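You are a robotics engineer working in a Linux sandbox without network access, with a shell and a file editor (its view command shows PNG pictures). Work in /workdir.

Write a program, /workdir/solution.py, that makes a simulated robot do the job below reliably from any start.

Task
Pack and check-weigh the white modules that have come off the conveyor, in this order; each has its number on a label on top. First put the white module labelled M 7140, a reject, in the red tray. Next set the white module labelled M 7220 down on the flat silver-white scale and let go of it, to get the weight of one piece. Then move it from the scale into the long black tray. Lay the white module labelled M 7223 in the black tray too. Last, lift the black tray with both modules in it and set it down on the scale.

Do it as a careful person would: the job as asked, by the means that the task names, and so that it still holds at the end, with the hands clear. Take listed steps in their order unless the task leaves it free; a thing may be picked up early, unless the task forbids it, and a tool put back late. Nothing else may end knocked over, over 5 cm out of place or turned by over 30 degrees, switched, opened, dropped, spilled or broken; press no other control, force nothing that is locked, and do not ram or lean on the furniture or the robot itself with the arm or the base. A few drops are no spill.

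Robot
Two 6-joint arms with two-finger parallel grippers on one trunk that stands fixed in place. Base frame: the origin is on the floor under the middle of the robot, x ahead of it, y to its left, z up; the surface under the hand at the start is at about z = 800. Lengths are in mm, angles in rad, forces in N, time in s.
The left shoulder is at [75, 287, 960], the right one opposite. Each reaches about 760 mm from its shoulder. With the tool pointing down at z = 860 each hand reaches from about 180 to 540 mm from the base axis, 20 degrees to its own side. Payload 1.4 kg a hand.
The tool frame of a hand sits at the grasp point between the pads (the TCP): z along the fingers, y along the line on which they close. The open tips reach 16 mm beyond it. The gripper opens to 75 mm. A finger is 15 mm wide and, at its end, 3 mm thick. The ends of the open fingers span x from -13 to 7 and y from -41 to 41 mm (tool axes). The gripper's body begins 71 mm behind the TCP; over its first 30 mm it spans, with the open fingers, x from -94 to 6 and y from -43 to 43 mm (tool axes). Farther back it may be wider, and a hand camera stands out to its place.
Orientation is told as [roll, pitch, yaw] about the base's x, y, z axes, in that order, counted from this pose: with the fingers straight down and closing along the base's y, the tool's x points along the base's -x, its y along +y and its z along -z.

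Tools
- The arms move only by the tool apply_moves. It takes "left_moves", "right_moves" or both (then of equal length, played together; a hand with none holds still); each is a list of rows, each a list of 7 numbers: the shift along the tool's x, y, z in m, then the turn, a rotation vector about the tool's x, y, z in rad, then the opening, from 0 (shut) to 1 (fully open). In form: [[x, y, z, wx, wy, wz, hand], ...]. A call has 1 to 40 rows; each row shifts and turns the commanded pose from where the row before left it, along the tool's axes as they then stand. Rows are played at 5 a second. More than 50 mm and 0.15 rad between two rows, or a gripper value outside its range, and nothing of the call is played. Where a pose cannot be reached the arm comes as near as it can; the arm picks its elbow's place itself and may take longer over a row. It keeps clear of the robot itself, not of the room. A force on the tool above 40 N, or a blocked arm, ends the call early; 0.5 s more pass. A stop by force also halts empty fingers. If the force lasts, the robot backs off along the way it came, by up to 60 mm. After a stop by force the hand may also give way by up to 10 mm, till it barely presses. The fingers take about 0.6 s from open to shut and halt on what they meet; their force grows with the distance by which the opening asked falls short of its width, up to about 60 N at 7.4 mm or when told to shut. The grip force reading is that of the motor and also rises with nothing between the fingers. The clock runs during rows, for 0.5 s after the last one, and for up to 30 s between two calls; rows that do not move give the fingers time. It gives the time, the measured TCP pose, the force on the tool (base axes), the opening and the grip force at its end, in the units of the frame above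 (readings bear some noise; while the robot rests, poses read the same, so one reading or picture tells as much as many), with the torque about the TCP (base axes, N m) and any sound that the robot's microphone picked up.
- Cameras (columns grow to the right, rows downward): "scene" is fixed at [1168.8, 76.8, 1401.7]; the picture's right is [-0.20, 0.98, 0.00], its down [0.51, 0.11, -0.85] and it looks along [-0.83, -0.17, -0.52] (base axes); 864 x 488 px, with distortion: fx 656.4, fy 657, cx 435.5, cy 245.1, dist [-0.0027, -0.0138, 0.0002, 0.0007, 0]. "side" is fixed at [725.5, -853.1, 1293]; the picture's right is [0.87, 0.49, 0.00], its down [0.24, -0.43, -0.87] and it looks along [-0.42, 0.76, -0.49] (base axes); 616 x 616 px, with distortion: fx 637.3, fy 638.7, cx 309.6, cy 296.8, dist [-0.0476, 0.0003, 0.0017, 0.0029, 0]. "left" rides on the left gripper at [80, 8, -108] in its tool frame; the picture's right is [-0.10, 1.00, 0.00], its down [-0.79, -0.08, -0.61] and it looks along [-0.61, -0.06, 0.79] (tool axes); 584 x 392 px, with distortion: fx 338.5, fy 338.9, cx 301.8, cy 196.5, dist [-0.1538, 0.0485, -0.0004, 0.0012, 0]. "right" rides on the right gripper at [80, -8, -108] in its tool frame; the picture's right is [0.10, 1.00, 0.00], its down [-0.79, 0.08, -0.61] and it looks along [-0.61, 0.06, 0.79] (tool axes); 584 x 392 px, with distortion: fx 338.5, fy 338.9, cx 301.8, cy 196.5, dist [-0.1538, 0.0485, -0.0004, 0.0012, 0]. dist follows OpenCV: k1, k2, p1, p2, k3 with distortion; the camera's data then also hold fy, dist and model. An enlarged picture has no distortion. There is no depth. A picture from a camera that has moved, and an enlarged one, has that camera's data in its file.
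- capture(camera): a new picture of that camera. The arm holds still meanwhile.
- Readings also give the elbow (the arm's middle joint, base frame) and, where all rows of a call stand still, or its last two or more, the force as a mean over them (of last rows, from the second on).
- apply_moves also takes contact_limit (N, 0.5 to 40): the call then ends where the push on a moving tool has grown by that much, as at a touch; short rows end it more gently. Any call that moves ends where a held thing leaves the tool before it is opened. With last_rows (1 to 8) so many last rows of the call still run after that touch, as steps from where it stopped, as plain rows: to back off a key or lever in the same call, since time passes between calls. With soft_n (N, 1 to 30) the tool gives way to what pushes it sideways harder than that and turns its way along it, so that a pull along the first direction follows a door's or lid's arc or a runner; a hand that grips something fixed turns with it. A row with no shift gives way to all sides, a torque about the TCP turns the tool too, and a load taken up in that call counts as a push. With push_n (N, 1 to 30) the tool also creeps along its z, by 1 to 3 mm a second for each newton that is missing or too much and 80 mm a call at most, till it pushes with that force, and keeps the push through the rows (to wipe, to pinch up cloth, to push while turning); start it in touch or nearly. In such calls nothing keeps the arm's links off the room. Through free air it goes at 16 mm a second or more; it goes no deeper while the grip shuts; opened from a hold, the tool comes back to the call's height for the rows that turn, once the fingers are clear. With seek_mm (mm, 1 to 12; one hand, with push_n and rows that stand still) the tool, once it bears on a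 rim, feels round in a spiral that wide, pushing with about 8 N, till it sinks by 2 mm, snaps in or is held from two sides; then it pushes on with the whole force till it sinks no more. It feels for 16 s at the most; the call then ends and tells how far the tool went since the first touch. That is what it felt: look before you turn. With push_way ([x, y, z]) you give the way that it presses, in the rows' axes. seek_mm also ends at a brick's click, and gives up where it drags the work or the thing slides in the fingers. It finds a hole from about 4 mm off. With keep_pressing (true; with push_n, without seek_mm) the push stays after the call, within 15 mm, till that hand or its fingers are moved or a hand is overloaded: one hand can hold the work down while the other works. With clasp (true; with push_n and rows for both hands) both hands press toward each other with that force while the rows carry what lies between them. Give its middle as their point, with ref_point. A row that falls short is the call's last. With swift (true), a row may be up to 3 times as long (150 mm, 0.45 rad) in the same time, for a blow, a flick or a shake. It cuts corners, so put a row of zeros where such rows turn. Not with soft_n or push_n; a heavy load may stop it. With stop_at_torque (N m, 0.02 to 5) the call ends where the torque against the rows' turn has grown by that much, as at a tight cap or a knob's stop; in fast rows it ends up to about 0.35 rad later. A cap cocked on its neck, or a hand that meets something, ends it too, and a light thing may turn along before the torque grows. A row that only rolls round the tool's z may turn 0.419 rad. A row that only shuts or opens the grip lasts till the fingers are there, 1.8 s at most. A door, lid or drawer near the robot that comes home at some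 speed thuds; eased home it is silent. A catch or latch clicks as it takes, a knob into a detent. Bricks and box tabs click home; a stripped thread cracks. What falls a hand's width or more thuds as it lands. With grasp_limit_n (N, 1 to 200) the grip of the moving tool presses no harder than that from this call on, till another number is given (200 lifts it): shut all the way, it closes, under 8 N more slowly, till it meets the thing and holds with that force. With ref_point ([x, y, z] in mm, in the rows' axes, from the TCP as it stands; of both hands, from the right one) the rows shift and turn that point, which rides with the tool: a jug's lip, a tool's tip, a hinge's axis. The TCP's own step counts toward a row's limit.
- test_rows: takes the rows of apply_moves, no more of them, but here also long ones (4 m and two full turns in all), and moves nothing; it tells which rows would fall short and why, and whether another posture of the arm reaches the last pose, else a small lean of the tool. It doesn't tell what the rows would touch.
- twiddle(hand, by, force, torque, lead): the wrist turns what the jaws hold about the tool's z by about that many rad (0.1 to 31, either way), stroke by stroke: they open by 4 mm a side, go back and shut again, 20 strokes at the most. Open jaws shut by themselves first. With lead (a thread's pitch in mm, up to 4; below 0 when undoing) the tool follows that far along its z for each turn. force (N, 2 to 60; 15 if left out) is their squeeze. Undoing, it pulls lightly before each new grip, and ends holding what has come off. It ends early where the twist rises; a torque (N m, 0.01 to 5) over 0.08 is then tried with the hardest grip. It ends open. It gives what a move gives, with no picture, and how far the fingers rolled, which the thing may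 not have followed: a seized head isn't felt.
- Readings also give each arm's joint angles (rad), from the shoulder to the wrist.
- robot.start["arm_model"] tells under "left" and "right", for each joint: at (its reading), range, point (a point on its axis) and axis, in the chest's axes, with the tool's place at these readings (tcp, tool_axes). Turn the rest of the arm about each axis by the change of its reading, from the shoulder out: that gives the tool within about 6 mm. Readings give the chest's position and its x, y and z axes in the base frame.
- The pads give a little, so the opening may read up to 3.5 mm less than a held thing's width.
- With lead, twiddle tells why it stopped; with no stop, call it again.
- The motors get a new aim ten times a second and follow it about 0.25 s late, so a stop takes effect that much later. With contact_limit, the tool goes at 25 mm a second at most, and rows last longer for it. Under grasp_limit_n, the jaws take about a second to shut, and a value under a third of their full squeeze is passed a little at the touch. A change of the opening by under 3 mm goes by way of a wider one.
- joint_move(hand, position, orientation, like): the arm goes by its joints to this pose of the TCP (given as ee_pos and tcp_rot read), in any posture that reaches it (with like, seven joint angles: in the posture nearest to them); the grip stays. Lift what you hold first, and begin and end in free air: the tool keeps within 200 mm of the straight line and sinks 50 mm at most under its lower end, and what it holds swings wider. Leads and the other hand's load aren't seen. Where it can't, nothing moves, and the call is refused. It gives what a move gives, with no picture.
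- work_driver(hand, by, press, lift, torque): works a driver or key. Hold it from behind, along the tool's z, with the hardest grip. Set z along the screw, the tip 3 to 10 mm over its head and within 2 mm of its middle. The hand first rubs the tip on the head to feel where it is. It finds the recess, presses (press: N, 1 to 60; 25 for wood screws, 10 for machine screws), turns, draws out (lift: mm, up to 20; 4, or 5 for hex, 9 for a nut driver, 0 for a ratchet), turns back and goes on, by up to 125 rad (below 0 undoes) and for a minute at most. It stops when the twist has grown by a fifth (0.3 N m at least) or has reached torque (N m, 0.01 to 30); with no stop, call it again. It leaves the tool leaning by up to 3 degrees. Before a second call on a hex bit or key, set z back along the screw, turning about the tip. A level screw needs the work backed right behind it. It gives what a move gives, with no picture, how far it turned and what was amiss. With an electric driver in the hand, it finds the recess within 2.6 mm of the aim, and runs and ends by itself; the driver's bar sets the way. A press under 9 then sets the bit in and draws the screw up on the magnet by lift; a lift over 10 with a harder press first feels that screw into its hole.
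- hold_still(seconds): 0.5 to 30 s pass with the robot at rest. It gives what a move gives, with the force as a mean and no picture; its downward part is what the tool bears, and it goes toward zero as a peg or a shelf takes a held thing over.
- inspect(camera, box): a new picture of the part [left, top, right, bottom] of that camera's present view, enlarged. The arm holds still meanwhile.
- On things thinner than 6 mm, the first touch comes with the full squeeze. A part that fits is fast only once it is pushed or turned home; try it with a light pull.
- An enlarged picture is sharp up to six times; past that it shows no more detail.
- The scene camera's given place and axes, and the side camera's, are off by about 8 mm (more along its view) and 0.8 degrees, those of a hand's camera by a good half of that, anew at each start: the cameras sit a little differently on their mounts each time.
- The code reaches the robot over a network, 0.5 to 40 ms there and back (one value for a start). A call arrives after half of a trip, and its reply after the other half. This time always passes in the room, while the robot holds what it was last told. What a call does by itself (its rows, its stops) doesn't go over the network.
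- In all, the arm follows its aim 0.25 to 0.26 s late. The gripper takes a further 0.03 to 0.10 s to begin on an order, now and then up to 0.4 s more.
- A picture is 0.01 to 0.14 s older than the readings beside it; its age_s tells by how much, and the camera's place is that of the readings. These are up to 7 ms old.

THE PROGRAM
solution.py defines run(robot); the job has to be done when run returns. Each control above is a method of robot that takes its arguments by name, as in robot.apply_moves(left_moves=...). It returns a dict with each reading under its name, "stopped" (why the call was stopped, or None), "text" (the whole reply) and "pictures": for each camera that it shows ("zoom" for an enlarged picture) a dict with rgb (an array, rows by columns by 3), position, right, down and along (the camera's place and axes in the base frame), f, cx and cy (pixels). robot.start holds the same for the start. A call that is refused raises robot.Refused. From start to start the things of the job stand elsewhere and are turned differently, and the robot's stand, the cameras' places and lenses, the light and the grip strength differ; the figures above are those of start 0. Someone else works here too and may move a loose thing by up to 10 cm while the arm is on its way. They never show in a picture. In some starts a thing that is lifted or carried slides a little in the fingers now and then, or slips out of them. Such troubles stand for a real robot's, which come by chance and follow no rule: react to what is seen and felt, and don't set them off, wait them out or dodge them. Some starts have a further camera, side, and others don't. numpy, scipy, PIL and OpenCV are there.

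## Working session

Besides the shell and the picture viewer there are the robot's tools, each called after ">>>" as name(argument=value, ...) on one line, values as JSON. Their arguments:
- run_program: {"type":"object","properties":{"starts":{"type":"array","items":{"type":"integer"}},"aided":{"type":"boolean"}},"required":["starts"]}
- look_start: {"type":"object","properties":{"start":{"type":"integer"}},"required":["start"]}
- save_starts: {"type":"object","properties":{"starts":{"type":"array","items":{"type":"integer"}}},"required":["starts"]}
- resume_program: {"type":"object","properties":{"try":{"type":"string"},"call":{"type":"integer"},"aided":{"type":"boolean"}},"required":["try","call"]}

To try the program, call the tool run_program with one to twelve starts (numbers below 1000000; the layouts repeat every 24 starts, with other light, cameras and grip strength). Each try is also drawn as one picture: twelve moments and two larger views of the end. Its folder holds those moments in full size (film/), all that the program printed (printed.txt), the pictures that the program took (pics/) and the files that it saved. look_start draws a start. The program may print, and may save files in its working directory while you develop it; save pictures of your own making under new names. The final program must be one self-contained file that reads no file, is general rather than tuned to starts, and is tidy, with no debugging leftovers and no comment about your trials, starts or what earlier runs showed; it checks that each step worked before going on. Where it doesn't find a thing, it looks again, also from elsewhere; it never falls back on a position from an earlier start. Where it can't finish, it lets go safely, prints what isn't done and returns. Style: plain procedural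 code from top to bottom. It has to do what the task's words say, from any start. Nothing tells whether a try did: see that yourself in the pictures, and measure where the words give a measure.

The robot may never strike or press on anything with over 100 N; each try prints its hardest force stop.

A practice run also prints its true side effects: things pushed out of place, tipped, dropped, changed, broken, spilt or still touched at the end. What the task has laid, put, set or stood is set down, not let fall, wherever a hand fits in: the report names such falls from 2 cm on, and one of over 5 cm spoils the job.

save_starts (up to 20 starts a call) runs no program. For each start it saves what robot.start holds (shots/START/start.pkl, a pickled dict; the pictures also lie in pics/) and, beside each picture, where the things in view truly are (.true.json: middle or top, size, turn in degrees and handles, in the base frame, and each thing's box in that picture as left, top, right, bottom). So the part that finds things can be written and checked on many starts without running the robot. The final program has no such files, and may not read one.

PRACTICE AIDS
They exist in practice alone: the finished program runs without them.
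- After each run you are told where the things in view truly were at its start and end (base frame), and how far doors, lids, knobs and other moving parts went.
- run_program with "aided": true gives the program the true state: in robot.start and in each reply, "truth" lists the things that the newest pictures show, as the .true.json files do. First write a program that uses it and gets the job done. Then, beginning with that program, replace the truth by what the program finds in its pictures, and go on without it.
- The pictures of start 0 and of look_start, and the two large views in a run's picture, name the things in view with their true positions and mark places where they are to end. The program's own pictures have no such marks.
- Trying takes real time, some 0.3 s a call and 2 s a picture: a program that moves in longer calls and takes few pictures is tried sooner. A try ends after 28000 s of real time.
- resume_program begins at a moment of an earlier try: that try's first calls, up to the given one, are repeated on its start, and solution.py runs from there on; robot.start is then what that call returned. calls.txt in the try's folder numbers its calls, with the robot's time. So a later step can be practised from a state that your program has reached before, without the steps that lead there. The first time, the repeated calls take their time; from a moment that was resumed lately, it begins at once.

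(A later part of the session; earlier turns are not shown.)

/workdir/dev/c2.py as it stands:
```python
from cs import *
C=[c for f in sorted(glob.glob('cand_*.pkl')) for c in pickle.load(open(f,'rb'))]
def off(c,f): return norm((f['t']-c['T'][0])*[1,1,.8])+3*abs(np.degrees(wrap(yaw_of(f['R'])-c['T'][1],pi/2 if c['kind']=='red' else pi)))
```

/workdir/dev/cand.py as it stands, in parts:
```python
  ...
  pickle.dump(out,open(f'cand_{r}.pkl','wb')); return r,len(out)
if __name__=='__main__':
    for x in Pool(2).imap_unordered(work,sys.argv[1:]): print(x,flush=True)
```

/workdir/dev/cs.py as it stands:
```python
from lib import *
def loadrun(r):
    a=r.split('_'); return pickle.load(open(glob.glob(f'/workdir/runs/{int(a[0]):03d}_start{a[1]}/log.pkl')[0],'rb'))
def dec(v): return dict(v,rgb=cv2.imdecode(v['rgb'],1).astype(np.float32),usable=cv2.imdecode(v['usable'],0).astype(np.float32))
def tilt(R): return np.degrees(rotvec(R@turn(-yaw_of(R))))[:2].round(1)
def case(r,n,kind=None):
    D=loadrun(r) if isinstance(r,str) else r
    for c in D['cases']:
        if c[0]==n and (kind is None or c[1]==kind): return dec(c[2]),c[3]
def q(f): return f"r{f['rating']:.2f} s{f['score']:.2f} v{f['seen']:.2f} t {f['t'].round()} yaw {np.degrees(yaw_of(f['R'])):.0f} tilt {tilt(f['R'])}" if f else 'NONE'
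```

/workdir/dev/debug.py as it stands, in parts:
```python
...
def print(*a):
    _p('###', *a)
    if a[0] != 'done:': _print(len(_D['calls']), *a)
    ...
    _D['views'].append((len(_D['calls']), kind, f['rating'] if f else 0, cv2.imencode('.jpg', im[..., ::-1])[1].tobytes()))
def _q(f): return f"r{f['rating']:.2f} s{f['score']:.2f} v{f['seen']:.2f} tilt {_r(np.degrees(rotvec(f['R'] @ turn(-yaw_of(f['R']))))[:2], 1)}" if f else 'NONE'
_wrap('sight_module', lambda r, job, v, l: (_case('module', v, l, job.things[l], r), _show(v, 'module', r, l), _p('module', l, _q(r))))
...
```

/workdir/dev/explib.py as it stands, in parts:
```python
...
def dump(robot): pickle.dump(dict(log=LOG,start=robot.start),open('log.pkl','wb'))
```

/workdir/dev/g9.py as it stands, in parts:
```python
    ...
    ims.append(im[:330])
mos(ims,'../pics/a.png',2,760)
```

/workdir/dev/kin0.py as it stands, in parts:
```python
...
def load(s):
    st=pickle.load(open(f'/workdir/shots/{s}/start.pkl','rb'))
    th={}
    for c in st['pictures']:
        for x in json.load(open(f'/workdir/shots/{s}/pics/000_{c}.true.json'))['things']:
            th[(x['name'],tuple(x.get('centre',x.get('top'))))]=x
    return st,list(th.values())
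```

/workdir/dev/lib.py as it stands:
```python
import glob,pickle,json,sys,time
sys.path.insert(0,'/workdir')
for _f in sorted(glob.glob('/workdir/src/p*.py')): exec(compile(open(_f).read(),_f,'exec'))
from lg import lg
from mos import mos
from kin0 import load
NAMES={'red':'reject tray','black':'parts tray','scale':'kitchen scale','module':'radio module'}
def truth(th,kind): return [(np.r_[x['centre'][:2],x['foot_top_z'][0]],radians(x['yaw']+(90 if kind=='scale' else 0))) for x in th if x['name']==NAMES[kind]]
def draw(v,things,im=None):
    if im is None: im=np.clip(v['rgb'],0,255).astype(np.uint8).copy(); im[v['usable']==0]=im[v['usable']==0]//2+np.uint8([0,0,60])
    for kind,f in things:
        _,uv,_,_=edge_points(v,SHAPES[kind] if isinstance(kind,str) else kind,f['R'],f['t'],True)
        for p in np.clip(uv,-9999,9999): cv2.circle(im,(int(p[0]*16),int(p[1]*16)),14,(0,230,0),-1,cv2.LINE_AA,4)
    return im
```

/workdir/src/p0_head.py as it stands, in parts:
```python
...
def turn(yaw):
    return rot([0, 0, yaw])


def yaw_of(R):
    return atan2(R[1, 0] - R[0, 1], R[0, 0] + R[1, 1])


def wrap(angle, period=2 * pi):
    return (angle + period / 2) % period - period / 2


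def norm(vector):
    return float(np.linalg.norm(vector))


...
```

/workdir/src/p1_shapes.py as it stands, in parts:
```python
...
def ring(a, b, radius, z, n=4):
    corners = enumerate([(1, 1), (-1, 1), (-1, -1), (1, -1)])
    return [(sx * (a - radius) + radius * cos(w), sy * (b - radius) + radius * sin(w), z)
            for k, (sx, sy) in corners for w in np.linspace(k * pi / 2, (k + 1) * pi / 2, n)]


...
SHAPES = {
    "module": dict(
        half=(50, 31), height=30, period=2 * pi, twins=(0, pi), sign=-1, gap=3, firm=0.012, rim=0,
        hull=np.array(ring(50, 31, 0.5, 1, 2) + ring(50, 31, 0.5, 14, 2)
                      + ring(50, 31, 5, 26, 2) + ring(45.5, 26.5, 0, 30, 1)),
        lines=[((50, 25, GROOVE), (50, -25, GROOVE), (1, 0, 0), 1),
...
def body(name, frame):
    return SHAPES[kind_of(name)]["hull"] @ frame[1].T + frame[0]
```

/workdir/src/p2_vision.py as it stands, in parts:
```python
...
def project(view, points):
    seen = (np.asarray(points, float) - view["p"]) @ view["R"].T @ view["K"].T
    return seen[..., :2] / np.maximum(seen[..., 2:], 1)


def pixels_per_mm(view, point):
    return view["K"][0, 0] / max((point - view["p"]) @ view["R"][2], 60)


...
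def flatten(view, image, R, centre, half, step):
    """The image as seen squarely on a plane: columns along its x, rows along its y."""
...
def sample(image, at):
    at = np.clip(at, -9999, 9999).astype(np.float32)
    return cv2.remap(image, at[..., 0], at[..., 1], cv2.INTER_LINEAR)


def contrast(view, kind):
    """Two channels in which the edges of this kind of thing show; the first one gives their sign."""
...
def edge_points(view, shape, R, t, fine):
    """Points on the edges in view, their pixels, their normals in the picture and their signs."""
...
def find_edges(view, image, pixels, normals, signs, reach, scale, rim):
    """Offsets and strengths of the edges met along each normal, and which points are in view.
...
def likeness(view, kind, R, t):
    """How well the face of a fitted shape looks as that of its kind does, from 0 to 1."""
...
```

```bash
cd /workdir/dev; cat > c3.py <<'EOF'
from c2 import *
import collections
def feats(c):
    V=dec(c['view']); kind=c['kind']; img=contrast(V,kind)[...,0]
    for f in c['fits']:
        pts,px,nr,sg=edge_points(V,SHAPES[kind],f['R'],f['t'],True)
        sc=pixels_per_mm(V,f['t'])
        d=np.r_[-2-np.array([5,3,1.5,0])*sc,2+np.array([0,1.5,3,5,8])*sc]
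        at=px[:,None]+d[None,:,None]*nr[:,None]
        f['prof']=sample(img,at); f['use']=sample(V['usable'],at)>.99
        m=np.zeros(img.shape,np.uint8); cv2.fillConvexPoly(m,cv2.convexHull(np.clip(project(V,body(kind,(f['t'],f['R']))),-3000,3000).astype(np.int32)),1)
        m=(cv2.erode(m,np.ones((5,5)))>0)&(V['usable']>0)
        f['inside']=img[m][::7]; f['like']=likeness(V,kind,f['R'],f['t'])
        f['sub']={}
        for firm in (.025,.05,.08):
            o,s,seen=find_edges(V,contrast(V,kind),px,nr,sg,int(max(3,2.5*sc+.5)),sc,9)
            st=s/(s+firm); f['sub'][firm]=float((st*np.exp(-.5*(o/max(1.2,.7*sc))**2)).max(1)[seen].mean()) if seen.any() else 0
    c['view']=None
    return c
if __name__=='__main__':
    from multiprocessing import Pool
    cv2.setNumThreads(1)
    B=Pool(2).map(feats,[c for c in C if c['kind']=='black'])
    pickle.dump(B,open('blackfeat.pkl','wb'))
EOF
time python3 c3.py
cat > c4.py <<'EOF'
from cs import *
B=pickle.load(open('blackfeat.pkl','rb'))
def off(c,f): return norm((f['t']-c['T'][0])*[1,1,.8])+3*abs(np.degrees(wrap(yaw_of(f['R'])-c['T'][1],pi)))
def ev(fn,name,show=0):
    rows=[]
    for c in B:
        if c['load']=='black': continue
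        F=sorted([(fn(f),f) for f in c['fits']],key=lambda a:-a[0])
        tr=[a for a in F if off(c,a[1])<50]; fa=[a for a in F if off(c,a[1])>=65]
        if tr and fa: rows.append((tr[0][0]-fa[0][0],tr[0][0],fa[0][0],c['r'],c['n'],(fa[0][1]['t']-c['T'][0]).round()))
    rows.sort(key=lambda r:r[0])
    print(name,'margin',np.percentile([r[0] for r in rows],[0,3,10,25,50]).round(2),'true',np.percentile([r[1] for r in rows],[0,3,10,50]).round(2),'false',np.percentile([r[2] for r in rows],[50,90,97,100]).round(2))
    for r in rows[:show]: print('   ',np.round(r[:3],2),*r[3:])
def step(f,k=.2,outs=(4,5,6),ins=(2,3)):
    ok=f['use'][:,3]&f['use'][:,4]&f['use'][:,5]
    if ok.sum()<12: return 0
    P=f['prof'][ok]; s=np.maximum(P[:,outs].min(1)-P[:,ins].max(1),0)
    return float(np.mean(s/(s+k)))
def region(f,a=.5):
    ok=f['use'][:,3]&f['use'][:,4]&f['use'][:,5]
    if ok.sum()<12 or len(f['inside'])<20: return 0,0,0
    P=f['prof'][ok]; o=P[:,(5,6,7)].min(1); i=P[:,(2,3)].max(1)
    G,Bk=np.median(o),np.median(i); th=Bk+a*(G-Bk)
    return np.mean((o>th)&(i<th)), np.mean(f['inside']<G-.1), G-Bk
if __name__=='__main__':
    ev(lambda f:f['rating'],'now')
    for firm in (.05,.08): ev(lambda f:f['sub'][firm]*f['seen']**.3*f['like'],f'firm{firm}')
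    for k in (.1,.2,.3): ev(lambda f:step(f,k)*f['seen']**.3*f['like'],f'step{k}')
    ev(lambda f:step(f,.2,(5,6,7))*f['seen']**.3*f['like'],f'step far')
    ev(lambda f:region(f)[0]*f['seen']**.3,'reg0')
    ev(lambda f:region(f)[0]*region(f)[1]*f['seen']**.3,'reg01')
    ev(lambda f:region(f)[0]*region(f)[1]*f['seen']**.3*f['score'],'reg01*score')
    ev(lambda f:region(f)[0]*region(f)[1]*f['seen']**.3*f['sub'][.05],'reg01*firm.05',10)
    ev(lambda f:region(f)[2],'contrast')
    ev(lambda f:region(f)[1],'inside')
EOF
python3 c4.py
```

```text
now margin [-0.12 -0.05  0.    0.07  0.14] true [0.39 0.45 0.48 0.6 ] false [0.46 0.57 0.6  0.68]
firm0.05 margin [-0.11 -0.06 -0.01  0.05  0.11] true [0.34 0.37 0.41 0.51] false [0.39 0.48 0.5  0.58]
firm0.08 margin [-0.12 -0.07 -0.02  0.04  0.09] true [0.28 0.31 0.34 0.43] false [0.34 0.42 0.44 0.5 ]
step0.1 margin [-0.17 -0.04  0.02  0.06  0.13] true [0.42 0.44 0.47 0.61] false [0.47 0.57 0.62 0.64]
step0.2 margin [-0.14 -0.05  0.01  0.06  0.11] true [0.33 0.35 0.39 0.51] false [0.39 0.48 0.52 0.53]
step0.3 margin [-0.12 -0.06 -0.    0.05  0.1 ] true [0.28 0.3  0.33 0.43] false [0.33 0.41 0.45 0.45]
step far margin [-0.15 -0.06 -0.03  0.06  0.11] true [0.33 0.35 0.39 0.5 ] false [0.4  0.49 0.54 0.55]
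reg0 margin [-0.37 -0.21 -0.11 -0.04  0.07] true [0.28 0.35 0.4  0.56] false [0.52 0.62 0.67 0.69]
reg01 margin [-0.27 -0.15 -0.07  0.02  0.13] true [0.13 0.19 0.26 0.53] false [0.38 0.55 0.64 0.69]
reg01*score margin [-0.23 -0.13 -0.03  0.03  0.15] true [0.07 0.11 0.15 0.37] false [0.22 0.37 0.42 0.49]
reg01*firm.05 margin [-0.21 -0.11 -0.03  0.02  0.12] true [0.06 0.1  0.13 0.31] false [0.19 0.31 0.36 0.42]
    [-0.21  0.1   0.31] 9_8 138 [129. 124.  -4.]
    [-0.21  0.1   0.3 ] 9_8 133 [64. 27.  8.]
    [-0.14  0.11  0.25] 9_5 87 [ 95. -84.  21.]
    [-0.11  0.06  0.17] 9_2 157 [131. -34.  12.]
    [-0.1  0.2  0.3] 9_8 106 [ 43. -76. -29.]
    [-0.1   0.25  0.36] 9_8 185 [-29. -63.  10.]
    [-0.09  0.14  0.23] 9_9 167 [ 62. 129.  20.]
    [-0.06  0.13  0.19] 9_8 154 [54. 11. 11.]
    [-0.06  0.1   0.16] 9_5 97 [43.  1. 36.]
    [-0.05  0.15  0.2 ] 9_2 140 [112. 131.   2.]
contrast margin [-0.47 -0.4  -0.25 -0.16 -0.06] true [0.13 0.21 0.28 0.4 ] false [0.48 0.63 0.74 0.76]
inside margin [-0.44 -0.16 -0.06  0.    0.06] true [0.47 0.53 0.74 0.97] false [0.87 1.   1.   1.  ]
real	0m35.723s
user	1m8.114s
sys	0m0.580s
```

```bash
cd /workdir/dev; cat > c5.py <<'EOF'
from c2 import *
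ims=[]
for s in sys.argv[1:]:
    r,n=s.split(':'); c=[c for c in C if c['r']==r and c['n']==int(n) and c['kind']=='black'][0]
    V=dec(c['view']); F=sorted(c['fits'],key=lambda f:-f['rating'])
    tr=[f for f in F if off(c,f)<50][:1]; fa=[f for f in F if off(c,f)>=65][:1]
    im=draw(V,[('black',f) for f in tr])
    for f in fa:
        for p in np.clip(edge_points(V,SHAPES['black'],f['R'],f['t'],True)[1],-9999,9999): cv2.circle(im,(int(p[0]*16),int(p[1]*16)),14,(255,0,255),-1,cv2.LINE_AA,4)
    cv2.putText(im,s+' '+' '.join(f"{f['rating']:.2f}" for f in tr+fa),(5,20),0,.7,(255,255,0),2); ims.append(im[:330])
mos(ims,'../pics/a.png',3,600)
EOF
python3 c5.py 9_8:138 9_8:133 9_5:87 9_2:157 9_8:106 9_8:185 9_9:167 9_11:131 9_7:127 9_2:140 9_8:188 9_2:101
```

```text
(no output)
```

View /workdir/pics/a.png

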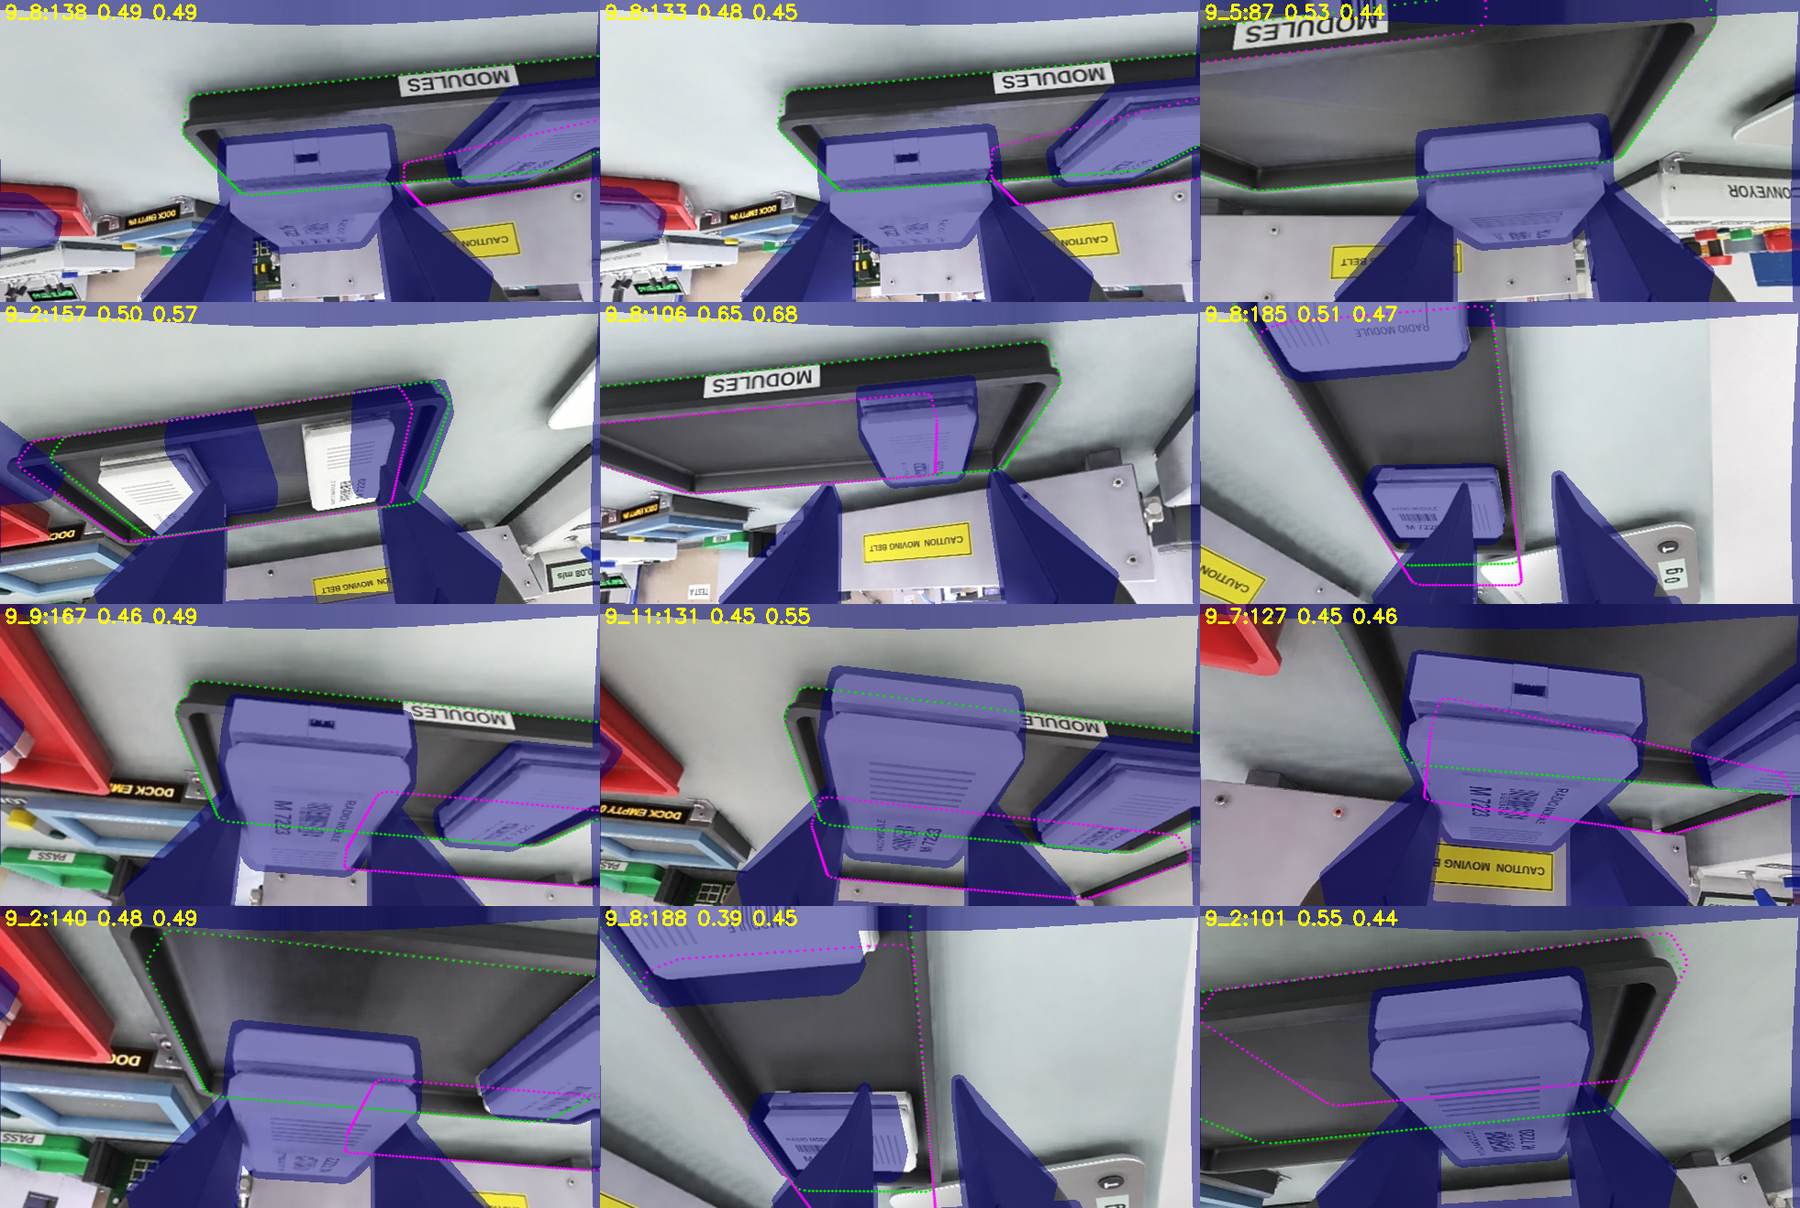

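```bash
cd /workdir/dev; cat > c6.py <<'EOF'
from c2 import *
ims=[]; seen=set()
for c in C:
    if c['kind']!='black' or c['load'] or c['r'] in seen: continue
    F=sorted(c['fits'],key=lambda f:-f['rating']); tr=[f for f in F if off(c,f)<40][:1]
    if not tr or tr[0]['seen']<.7 or tr[0]['rating']<.6: continue
    seen.add(c['r']); f=tr[0]; V=dec(c['view']); R,t=f['R'],f['t']
    if (R.T@(-t))[1]<0: R=R@turn(pi)
    W=np.c_[R[:,0],-R[:,2],R[:,1]]
    im=flatten(V,V['rgb'],W,t+R@[0,66.5,11],(60,20),.2).astype(np.uint8)
    for x in range(-50,51,10): cv2.line(im,(300+5*x,0),(300+5*x,12 if x else 30),(255,0,0),1)
    for z in (0,5,10,15,20): cv2.line(im,(0,100-5*(z-11)),(100,100-5*(z-11)),(255,0,0),1)
    g=im.mean(2); cv2.putText(im,f"{c['r']} {c['n']}",(400,20),0,.6,(255,255,0),2); ims.append(im)
mos(ims,'../pics/a.png',3,500)
EOF
python3 c6.py
```

```text
(no output)
```

View /workdir/pics/a.png

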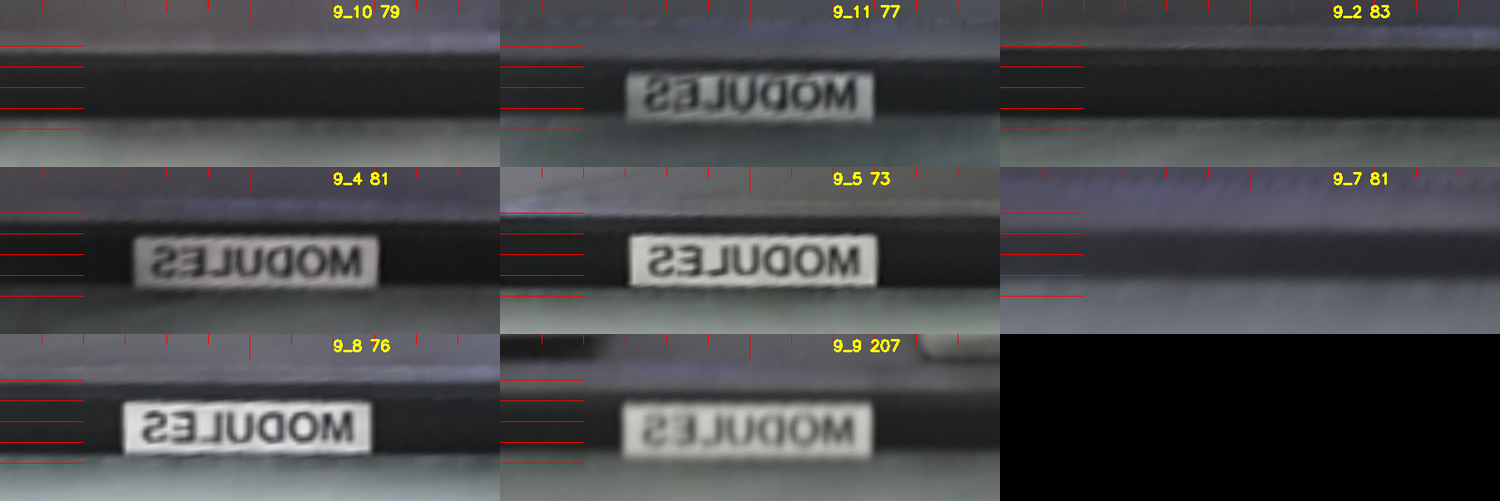

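```bash
cd /workdir/dev; cat > c7.py <<'EOF'
from c4 import *
def evr(fn,name,show=0):
    rows=[]
    for c in B:
        if c['load']=='black': continue
        F=sorted([(fn(f,c),f) for f in c['fits']],key=lambda a:-a[0])
        tr=[a for a in F if off(c,a[1])<50]; fa=[a for a in F if off(c,a[1])>=65]
        if tr and fa: rows.append((fa[0][0]/max(tr[0][0],1e-6),tr[0][0],fa[0][0],c['r'],c['n'],(fa[0][1]['t']-c['T'][0]).round()))
    rows.sort(key=lambda r:-r[0])
    print(name,'false/true',np.percentile([r[0] for r in rows],[100,97,90,75,50]).round(2))
    for r in rows[:show]: print('   ',np.round(r[:3],2),*r[3:])
def dark(f,c,q=.5):
    if 'th' not in c:
        b=max(c['fits'],key=lambda f:f['rating']*len(f['inside'])**.5); ok=b['use'][:,8]
        c['G']=np.percentile(b['prof'][ok,8],70) if ok.any() else 5.3; c['B']=np.median(b['inside']) if len(b['inside']) else 4.7; c['th']=1
    th=c['B']+q*(c['G']-c['B'])
    return max(1,np.sum(f['inside']<th)-np.sum(f['inside']>=th))
if __name__=='__main__':
  evr(lambda f,c:f['rating'],'now')
  for a in (.25,.5,1): evr(lambda f,c:f['rating']*len(f['inside'])**a,f'area{a}',6 if a==.5 else 0)
  for a in (.25,.5,1): evr(lambda f,c:f['rating']*dark(f,c,.7)**a,f'dark{a}',6 if a==.5 else 0)
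  evr(lambda f,c:f['rating']*f['seen']**.7,'seen1')
EOF
python3 c7.py
```

```text
now false/true [1.27 1.11 1.   0.89 0.79]
area0.25 false/true [1.17 1.07 0.94 0.86 0.76]
area0.5 false/true [1.28 1.16 1.02 0.9  0.79]
    [ 1.28 34.37 43.87] 9_9 170 [ -38. -104.   32.]
    [ 1.2  30.81 37.06] 9_2 138 [ -27. -120.   24.]
    [ 1.2  28.28 34.  ] 9_2 157 [  4. -57.  15.]
    [ 1.17 26.73 31.28] 9_8 188 [43. 92. -1.]
    [ 1.15 39.74 45.84] 9_2 152 [-38.  26.  46.]
    [ 1.15 22.79 26.23] 9_9 167 [-39.  23.  48.]
area1 false/true [1.82 1.63 1.37 1.17 0.89]
dark0.25 false/true [1.31 0.96 0.89 0.81 0.7 ]
dark0.5 false/true [1.58 0.94 0.88 0.78 0.65]
    [ 1.58 11.15 17.66] 9_2 157 [ -3. -74.  23.]
    [ 1.14 25.49 29.  ] 9_8 188 [43. 92. -1.]
    [ 0.96 20.86 20.05] 9_9 167 [-39.  23.  48.]
    [ 0.94 29.18 27.54] 9_4 114 [ 44. -37. -27.]
    [ 0.94 45.27 42.67] 9_10 94 [-20.  58.  27.]
    [ 0.93 23.36 21.73] 9_2 161 [  44. -163.   -1.]
dark1 false/true [2.3  0.94 0.87 0.79 0.56]
seen1 false/true [1.42 1.31 0.99 0.85 0.67]
```

```bash
cd /workdir/dev; cat > c8.py <<'EOF'
from c2 import *
ims=[]; seen=set(); kind=sys.argv[1]; a,b=SHAPES[kind]['half']
for c in C:
    if c['kind']!=kind or c['load'] or c['r'] in seen: continue
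    F=sorted(c['fits'],key=lambda f:-f['rating']); tr=[f for f in F if off(c,f)<40][:1]
    if not tr or tr[0]['seen']<.7 or tr[0]['rating']<.6: continue
    seen.add(c['r']); f=tr[0]; V=dec(c['view']); R,t=f['R'],f['t']
    if (R.T@(-t))[1]<0: R=R@turn(pi)
    for z in (SHAPES[kind]['height'],4):
        im=np.clip(255*(flatten(V,V['rgb'],R,t+R@[0,0,z],(160,80),.4)/255).clip(0,1)**.6,0,255).astype(np.uint8)
        for x,y in ring(a-5,b-5,5,0)+[(x,s*(b-5),0) for x in range(-int(a)+15,int(a)-10,20) for s in (1,-1)] +[(s*(a-5),y,0) for y in range(-50,60,20) for s in (1,-1)] if 0 else [p[:2] for p in ring(a-5,b-5,5,0)+[(x,s*(b-5),0) for x in range(-int(a)+15,int(a)-10,20) for s in (1,-1)] +[(s*(a-5),y,0) for y in range(-50,60,20) for s in (1,-1)]]:
            cv2.circle(im,(int(400+x*2.5+.5),int(200+y*2.5+.5)),2,(0,255,0),-1)
        cv2.putText(im,f"{c['r']} {c['n']} z{z}",(10,20),0,.6,(255,255,0),2); ims.append(im)
mos(ims[:8],'../pics/a.png',2,800)
EOF
python3 c8.py black
```

```text
(no output)
```

View /workdir/pics/a.png

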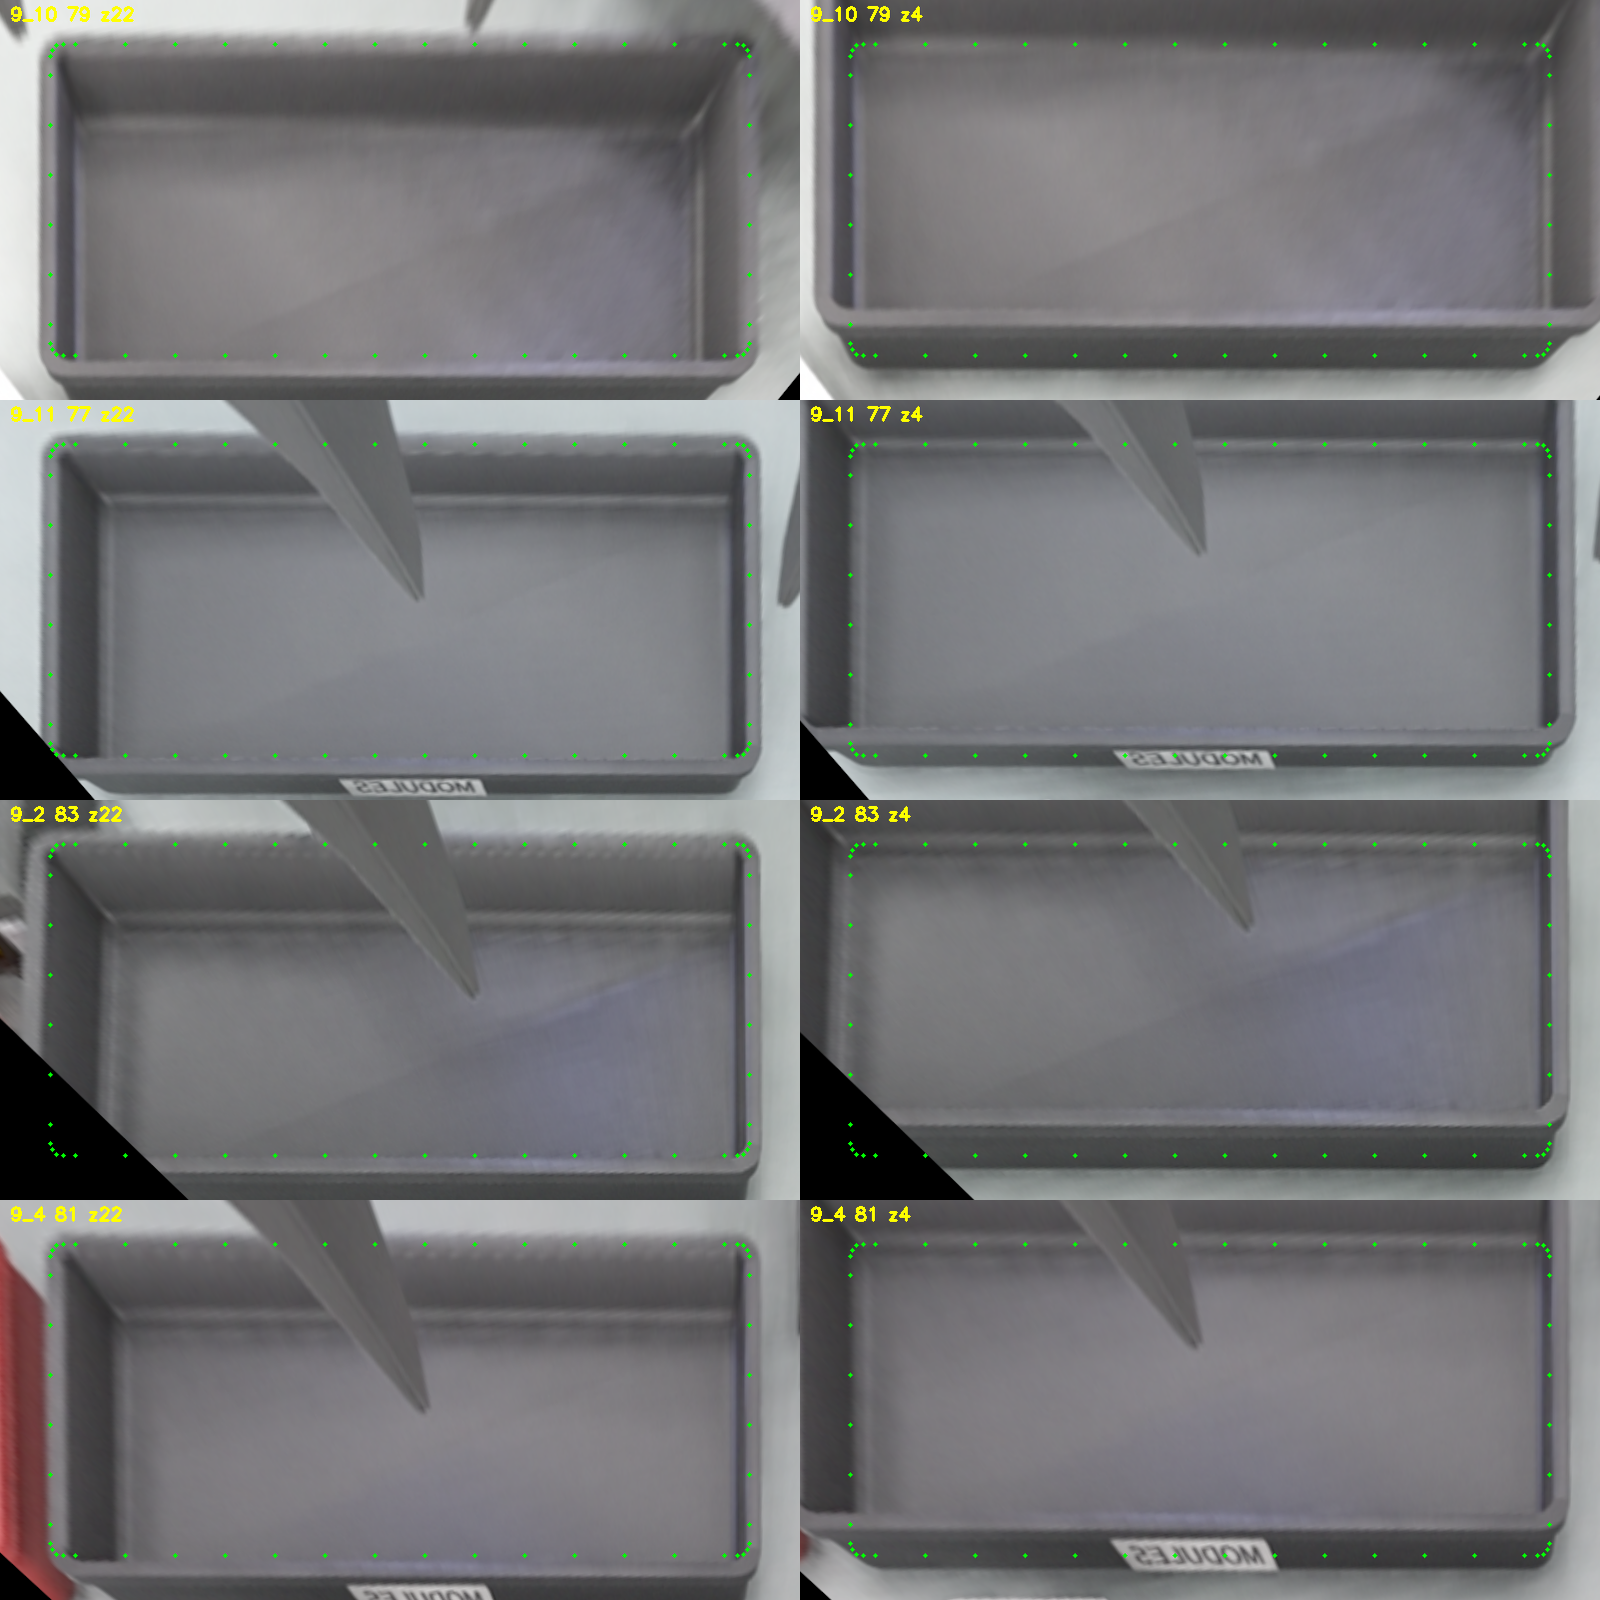

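```bash
cd /workdir/dev; cat > c9.py <<'EOF'
from c2 import *
def feats(c):
    V=dec(c['view']); img=contrast(V,'black')[::3,::3,0]; use=V['usable'][::3,::3]>0
    for f in c['fits']:
        m=np.ones(img.shape,np.uint8); cv2.fillConvexPoly(m,cv2.convexHull(np.clip(project(V,body('black',(f['t'],f['R'])))/3+.5,-3000,3000).astype(np.int32)),0)
        d=cv2.distanceTransform(m,cv2.DIST_L2,3)*3/pixels_per_mm(V,f['t'])
        ins=(m==0)&use; f['iou']={}
        for w in (20,40,70):
            halo=(d>0)&(d<w)&use
            for sh in (.3,.5,.7):
                if ins.sum()<30 or halo.sum()<30: f['iou'][w,sh]=(0,0); continue
                b,g=np.median(img[ins]),np.percentile(img[halo],70)
                dark=img<b+sh*(g-b)
                f['iou'][w,sh]=((dark&ins).sum()/(ins|dark&halo).sum(),g-b)
    c['view']=None
    return c
if __name__=='__main__':
    from multiprocessing import Pool
    cv2.setNumThreads(1)
    B=Pool(2).map(feats,[c for c in C if c['kind']=='black'])
    pickle.dump(B,open('blackfeat.pkl','wb'))
EOF
python3 c9.py; python3 - <<'EOF'
from c7 import *
for w in (20,40,70):
  for sh in (.3,.5,.7):
    evr(lambda f,c:f['score']*f['seen']**.3*f['iou'][w,sh][0],f'{w} {sh}')
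    evr(lambda f,c:f['score']*f['seen']**.3*f['iou'][w,sh][0]**2,f'{w} {sh} sq')
ev(lambda f:f['iou'][40,.5][0],'iou'); ev(lambda f:f['iou'][40,.5][1],'con')
evr(lambda f,c:f['score']*f['seen']**.3*f['iou'][40,.5][0],'x',8)
EOF
```

```text
20 0.3 false/true [1.37 1.14 0.93 0.81 0.68]
20 0.3 sq false/true [1.88 1.18 0.94 0.8  0.63]
20 0.5 false/true [1.3  1.12 0.9  0.82 0.68]
20 0.5 sq false/true [1.71 1.18 0.9  0.8  0.64]
20 0.7 false/true [1.5  1.07 0.92 0.82 0.72]
20 0.7 sq false/true [2.15 1.05 0.93 0.8  0.68]
40 0.3 false/true [1.36 1.01 0.87 0.8  0.66]
40 0.3 sq false/true [1.72 1.1  0.87 0.78 0.58]
40 0.5 false/true [1.37 1.   0.89 0.8  0.66]
40 0.5 sq false/true [1.78 1.04 0.89 0.77 0.6 ]
40 0.7 false/true [1.59 1.   0.89 0.8  0.7 ]
40 0.7 sq false/true [2.43 1.04 0.91 0.78 0.65]
70 0.3 false/true [1.38 0.92 0.87 0.76 0.63]
70 0.3 sq false/true [1.69 0.97 0.84 0.71 0.52]
70 0.5 false/true [1.37 0.94 0.87 0.76 0.63]
70 0.5 sq false/true [1.72 1.01 0.87 0.72 0.55]
70 0.7 false/true [1.62 1.   0.9  0.79 0.66]
70 0.7 sq false/true [2.54 1.14 0.92 0.76 0.62]
iou margin [-0.15 -0.06 -0.01  0.02  0.07] true [0.38 0.59 0.65 0.78] false [0.7  0.87 0.9  0.91]
con margin [-0.21 -0.06 -0.02  0.    0.03] true [0.43 0.46 0.5  0.59] false [0.55 0.68 0.71 0.85]
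x false/true [1.37 1.   0.89 0.8  0.66]
    [1.37 0.19 0.26] 9_2 157 [ -3. -74.  23.]
    [1.15 0.31 0.36] 9_8 188 [43. 92. -1.]
    [1.03 0.33 0.34] 9_8 138 [129. 124.  -4.]
    [1.03 0.3  0.31] 9_4 114 [ 44. -37. -27.]
    [0.98 0.26 0.26] 9_9 109 [  47. -123.  -11.]
    [0.94 0.25 0.24] 9_9 167 [-39.  23.  48.]
    [0.93 0.32 0.3 ] 9_2 161 [  44. -163.   -1.]
    [0.93 0.4  0.37] 9_10 94 [-20.  58.  27.]
```

```bash
cd /workdir; sed -n '/^\[8[0-9] /,$p' runs/009_start2/trace.txt | cut -c1-120 | grep -v "seat" | head -120
```

```text
[80 t=103] module 7220 r0.71 s0.71 v1.00 tilt [0.6, -1.8]
[80 t=103]    -> 7220 [510, 302, 821] 179 err [9, -2, 3]
[80 t=103] place scale r0.53 s0.89 v0.37 tilt [0.6, -0.7] shift [6, -1, 1]
[80 t=103]    -> scale [490, 299, 801] -1 err [10, -1, 1]
[81 t=106] ### done: weigh M 7220
[83 t=109] place black r0.68 s0.73 v0.80 tilt [-4.0, -2.1] shift [-15, -43, 31]
[83 t=109]    -> black [595, -53, 819] 91 err [-8, -22, 19]
[85 t=111] place black r0.71 s0.75 v0.83 tilt [0.0, 0.8] shift [-3, -1, 3]
[85 t=111]    -> black [593, -54, 823] 92 err [-10, -23, 23]
[85 t=111] PICK 7220 left lean 30 [0, 0, 22]
[87 t=116] module 7220 r0.53 s0.53 v1.00 tilt [4.1, -2.2]
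[87 t=116]    -> 7220 [523, 302, 826] 179 err [22, -2, 8]
[89 t=117] module 7220 r0.70 s0.73 v0.86 tilt [0.8, 1.7]
[89 t=117]    -> 7220 [502, 301, 840] 180 err [1, -3, 22]
[91 t=119] module 7220 r0.75 s0.75 v1.00 tilt [-0.3, -0.9]
[91 t=119]    -> 7220 [505, 300, 835] 180 err [4, -4, 17]
[93 t=123] hold 7220 61.4 tool in thing [0.6, -0.9, 23.0]
[99 t=131] place black r0.51 s0.64 v0.46 tilt [-0.1, -0.1] shift [3, 0, 0]
[99 t=131]    -> black [596, -53, 823] 91 err [-7, -22, 23]
[101 t=134] place black NONE shift None
[104 t=137] place black r0.49 s0.63 v0.43 tilt [-0.2, -0.2] shift [1, 0, 1]
[104 t=137]    -> black [597, -53, 824] 91 err [-6, -22, 24]
[107 t=140] place black r0.43 s0.63 v0.29 tilt [0.2, -0.0] shift [-3, 4, -2]
[107 t=140]    -> black [594, -49, 822] 91 err [-9, -18, 22]
[118 t=152] touch -0.2 xy [2, -1] F [-8.6, 4.5, -1.5]
[118 t=152]    -> 7220 [595, 25, 818] -179 err [2, -23, 13]
[121 t=156] module 7220 r0.79 s0.81 v0.94 tilt [-0.1, -0.1]
[121 t=156]    -> 7220 [587, 24, 829] -178 err [-5, -25, 25]
[121 t=156] place black r0.56 s0.68 v0.52 tilt [-0.1, -0.7] shift [2, -4, 5]
[121 t=156]    -> black [596, -54, 827] 91 err [-7, -23, 27]
[121 t=156] ### done: lay M 7220 in the black tray
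[124 t=167] place black r0.60 s0.67 v0.67 tilt [-1.0, 0.8] shift [-1, 29, -27]
[124 t=167]    -> black [597, -23, 802] 94 err [-6, 8, 2]
[126 t=169] place black r0.69 s0.74 v0.79 tilt [-0.3, 0.0] shift [2, -6, 0]
[126 t=169]    -> black [599, -28, 803] 93 err [-4, 3, 3]
[126 t=169] PICK 7223 right lean 30 [16, 0, 22]
[128 t=176] module 7223 r0.72 s0.72 v1.00 tilt [1.3, -0.8]
[128 t=176]    -> 7223 [448, -27, 796] -99 err [1, 5, -4]
[130 t=178] module 7223 r0.74 s0.74 v1.00 tilt [-0.4, -0.2]
[130 t=178]    -> 7223 [448, -26, 798] -99 err [1, 6, -2]
[132 t=182] hold 7223 61.5 tool in thing [15.6, -3.3, 20.1]
[138 t=192] place black r0.46 s0.58 v0.47 tilt [-0.1, 0.0] shift [1, 3, 0]
[138 t=192]    -> black [600, -25, 802] 93 err [-3, 6, 2]
[140 t=194] place black r0.40 s0.60 v0.26 tilt [-0.2, 0.1] shift [1, -1, 0]
[140 t=194]    -> black [601, -26, 803] 93 err [-2, 5, 3]
[149 t=204] touch -5.2 xy [4, 2] F [-3.8, -0.8, 2.1]
[149 t=204]    -> 7223 [609, -97, 802] -177 err [6, 1, -2]
[152 t=208] module 7223 r0.68 s0.68 v1.00 tilt [-0.1, -0.2]
[152 t=208]    -> 7223 [605, -95, 804] -177 err [2, 3, 0]
[152 t=208] place black r0.58 s0.69 v0.54 tilt [-0.5, -0.7] shift [1, 2, -2]
[152 t=208]    -> black [602, -24, 801] 93 err [-1, 7, 1]
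[152 t=208] ### done: lay M 7223 in the black tray
[155 t=217] place scale r0.73 s0.78 v0.79 tilt [4.6, -0.3] shift [-6, 10, -1]
[155 t=217]    -> scale [483, 298, 799] -1 err [3, -2, -1]
[157 t=222] place black r0.60 s0.74 v0.50 tilt [-4.0, -0.3] shift [-5, -52, 22]
[157 t=222]    -> black [596, -68, 819] 92 err [-7, -37, 19]
[159 t=225] place black r0.66 s0.71 v0.77 tilt [-0.6, 3.7] shift [-25, 12, -14]
[159 t=225]    -> black [580, -55, 812] 91 err [-23, -24, 12]
[159 t=225] PINCH left lean 21 [3, 64, 22]
[161 t=232] place black NONE shift None
[161 t=232] ### setback: the black tray has moved
[164 t=241] place scale r0.68 s0.78 v0.61 tilt [4.2, -2.6] shift [6, 11, 4]
[164 t=241]    -> scale [484, 300, 799] -1 err [4, 0, -1]
[170 t=250] place black r0.63 s0.73 v0.62 tilt [-4.5, 0.1] shift [16, -19, 7]
[170 t=250]    -> black [596, -65, 818] 92 err [-7, -34, 18]
[170 t=250] PINCH left lean 26 [3, 64, 22]
[173 t=257] place black r0.55 s0.68 v0.49 tilt [-0.3, -1.4] shift [3, 21, 11]
[173 t=257]    -> black [597, -44, 827] 91 err [-6, -13, 27]
[176 t=260] place black r0.53 s0.69 v0.42 tilt [-0.0, -0.0] shift [0, 0, 0]
[176 t=260]    -> black [597, -43, 827] 91 err [-6, -12, 27]
[185 t=270] touch -6.8 xy [2, -2] F [2.6, -0.9, 2.8]
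[186 t=271] hold black 3.5 tool in thing [0.4, 62.7, 16.8]
[194 t=288] place scale r0.39 s0.58 v0.41 tilt [1.8, 0.5] shift [-8, 0, 0]
[194 t=288]    -> scale [475, 300, 799] 2 err [-5, 0, -1]
[201 t=296] touch 14.6 xy [6, 2] F [-0.8, -0.6, 4.7]
[201 t=296]    -> black [499, 305, 818] 92 err [-2, 18, 1]
[206 t=308] place black r0.70 s0.76 v0.76 tilt [5.8, -0.1] shift [3, -7, 6]
[206 t=308]    -> black [501, 287, 825] 94 err [-1, 0, 7]
[210 t=312] module 7220 r0.86 s0.90 v0.87 tilt [0.3, 1.4]
[210 t=312]    -> 7220 [484, 371, 827] -176 err [2, 6, 5]
[210 t=312] place black r0.64 s0.75 v0.60 tilt [0.7, -1.0] shift [0, 8, 1]
[210 t=312]    -> black [501, 294, 826] 93 err [-1, 7, 8]
[216 t=318] module 7223 r0.81 s0.90 v0.71 tilt [-2.1, 1.3]
[216 t=318]    -> 7223 [496, 207, 832] -176 err [1, -14, 10]
[216 t=318] place black r0.69 s0.86 v0.46 tilt [-0.7, -0.4] shift [5, -25, 1]
[216 t=318]    -> black [506, 269, 828] 95 err [4, -18, 10]
[216 t=318] ### done: set the black tray on the scale
```

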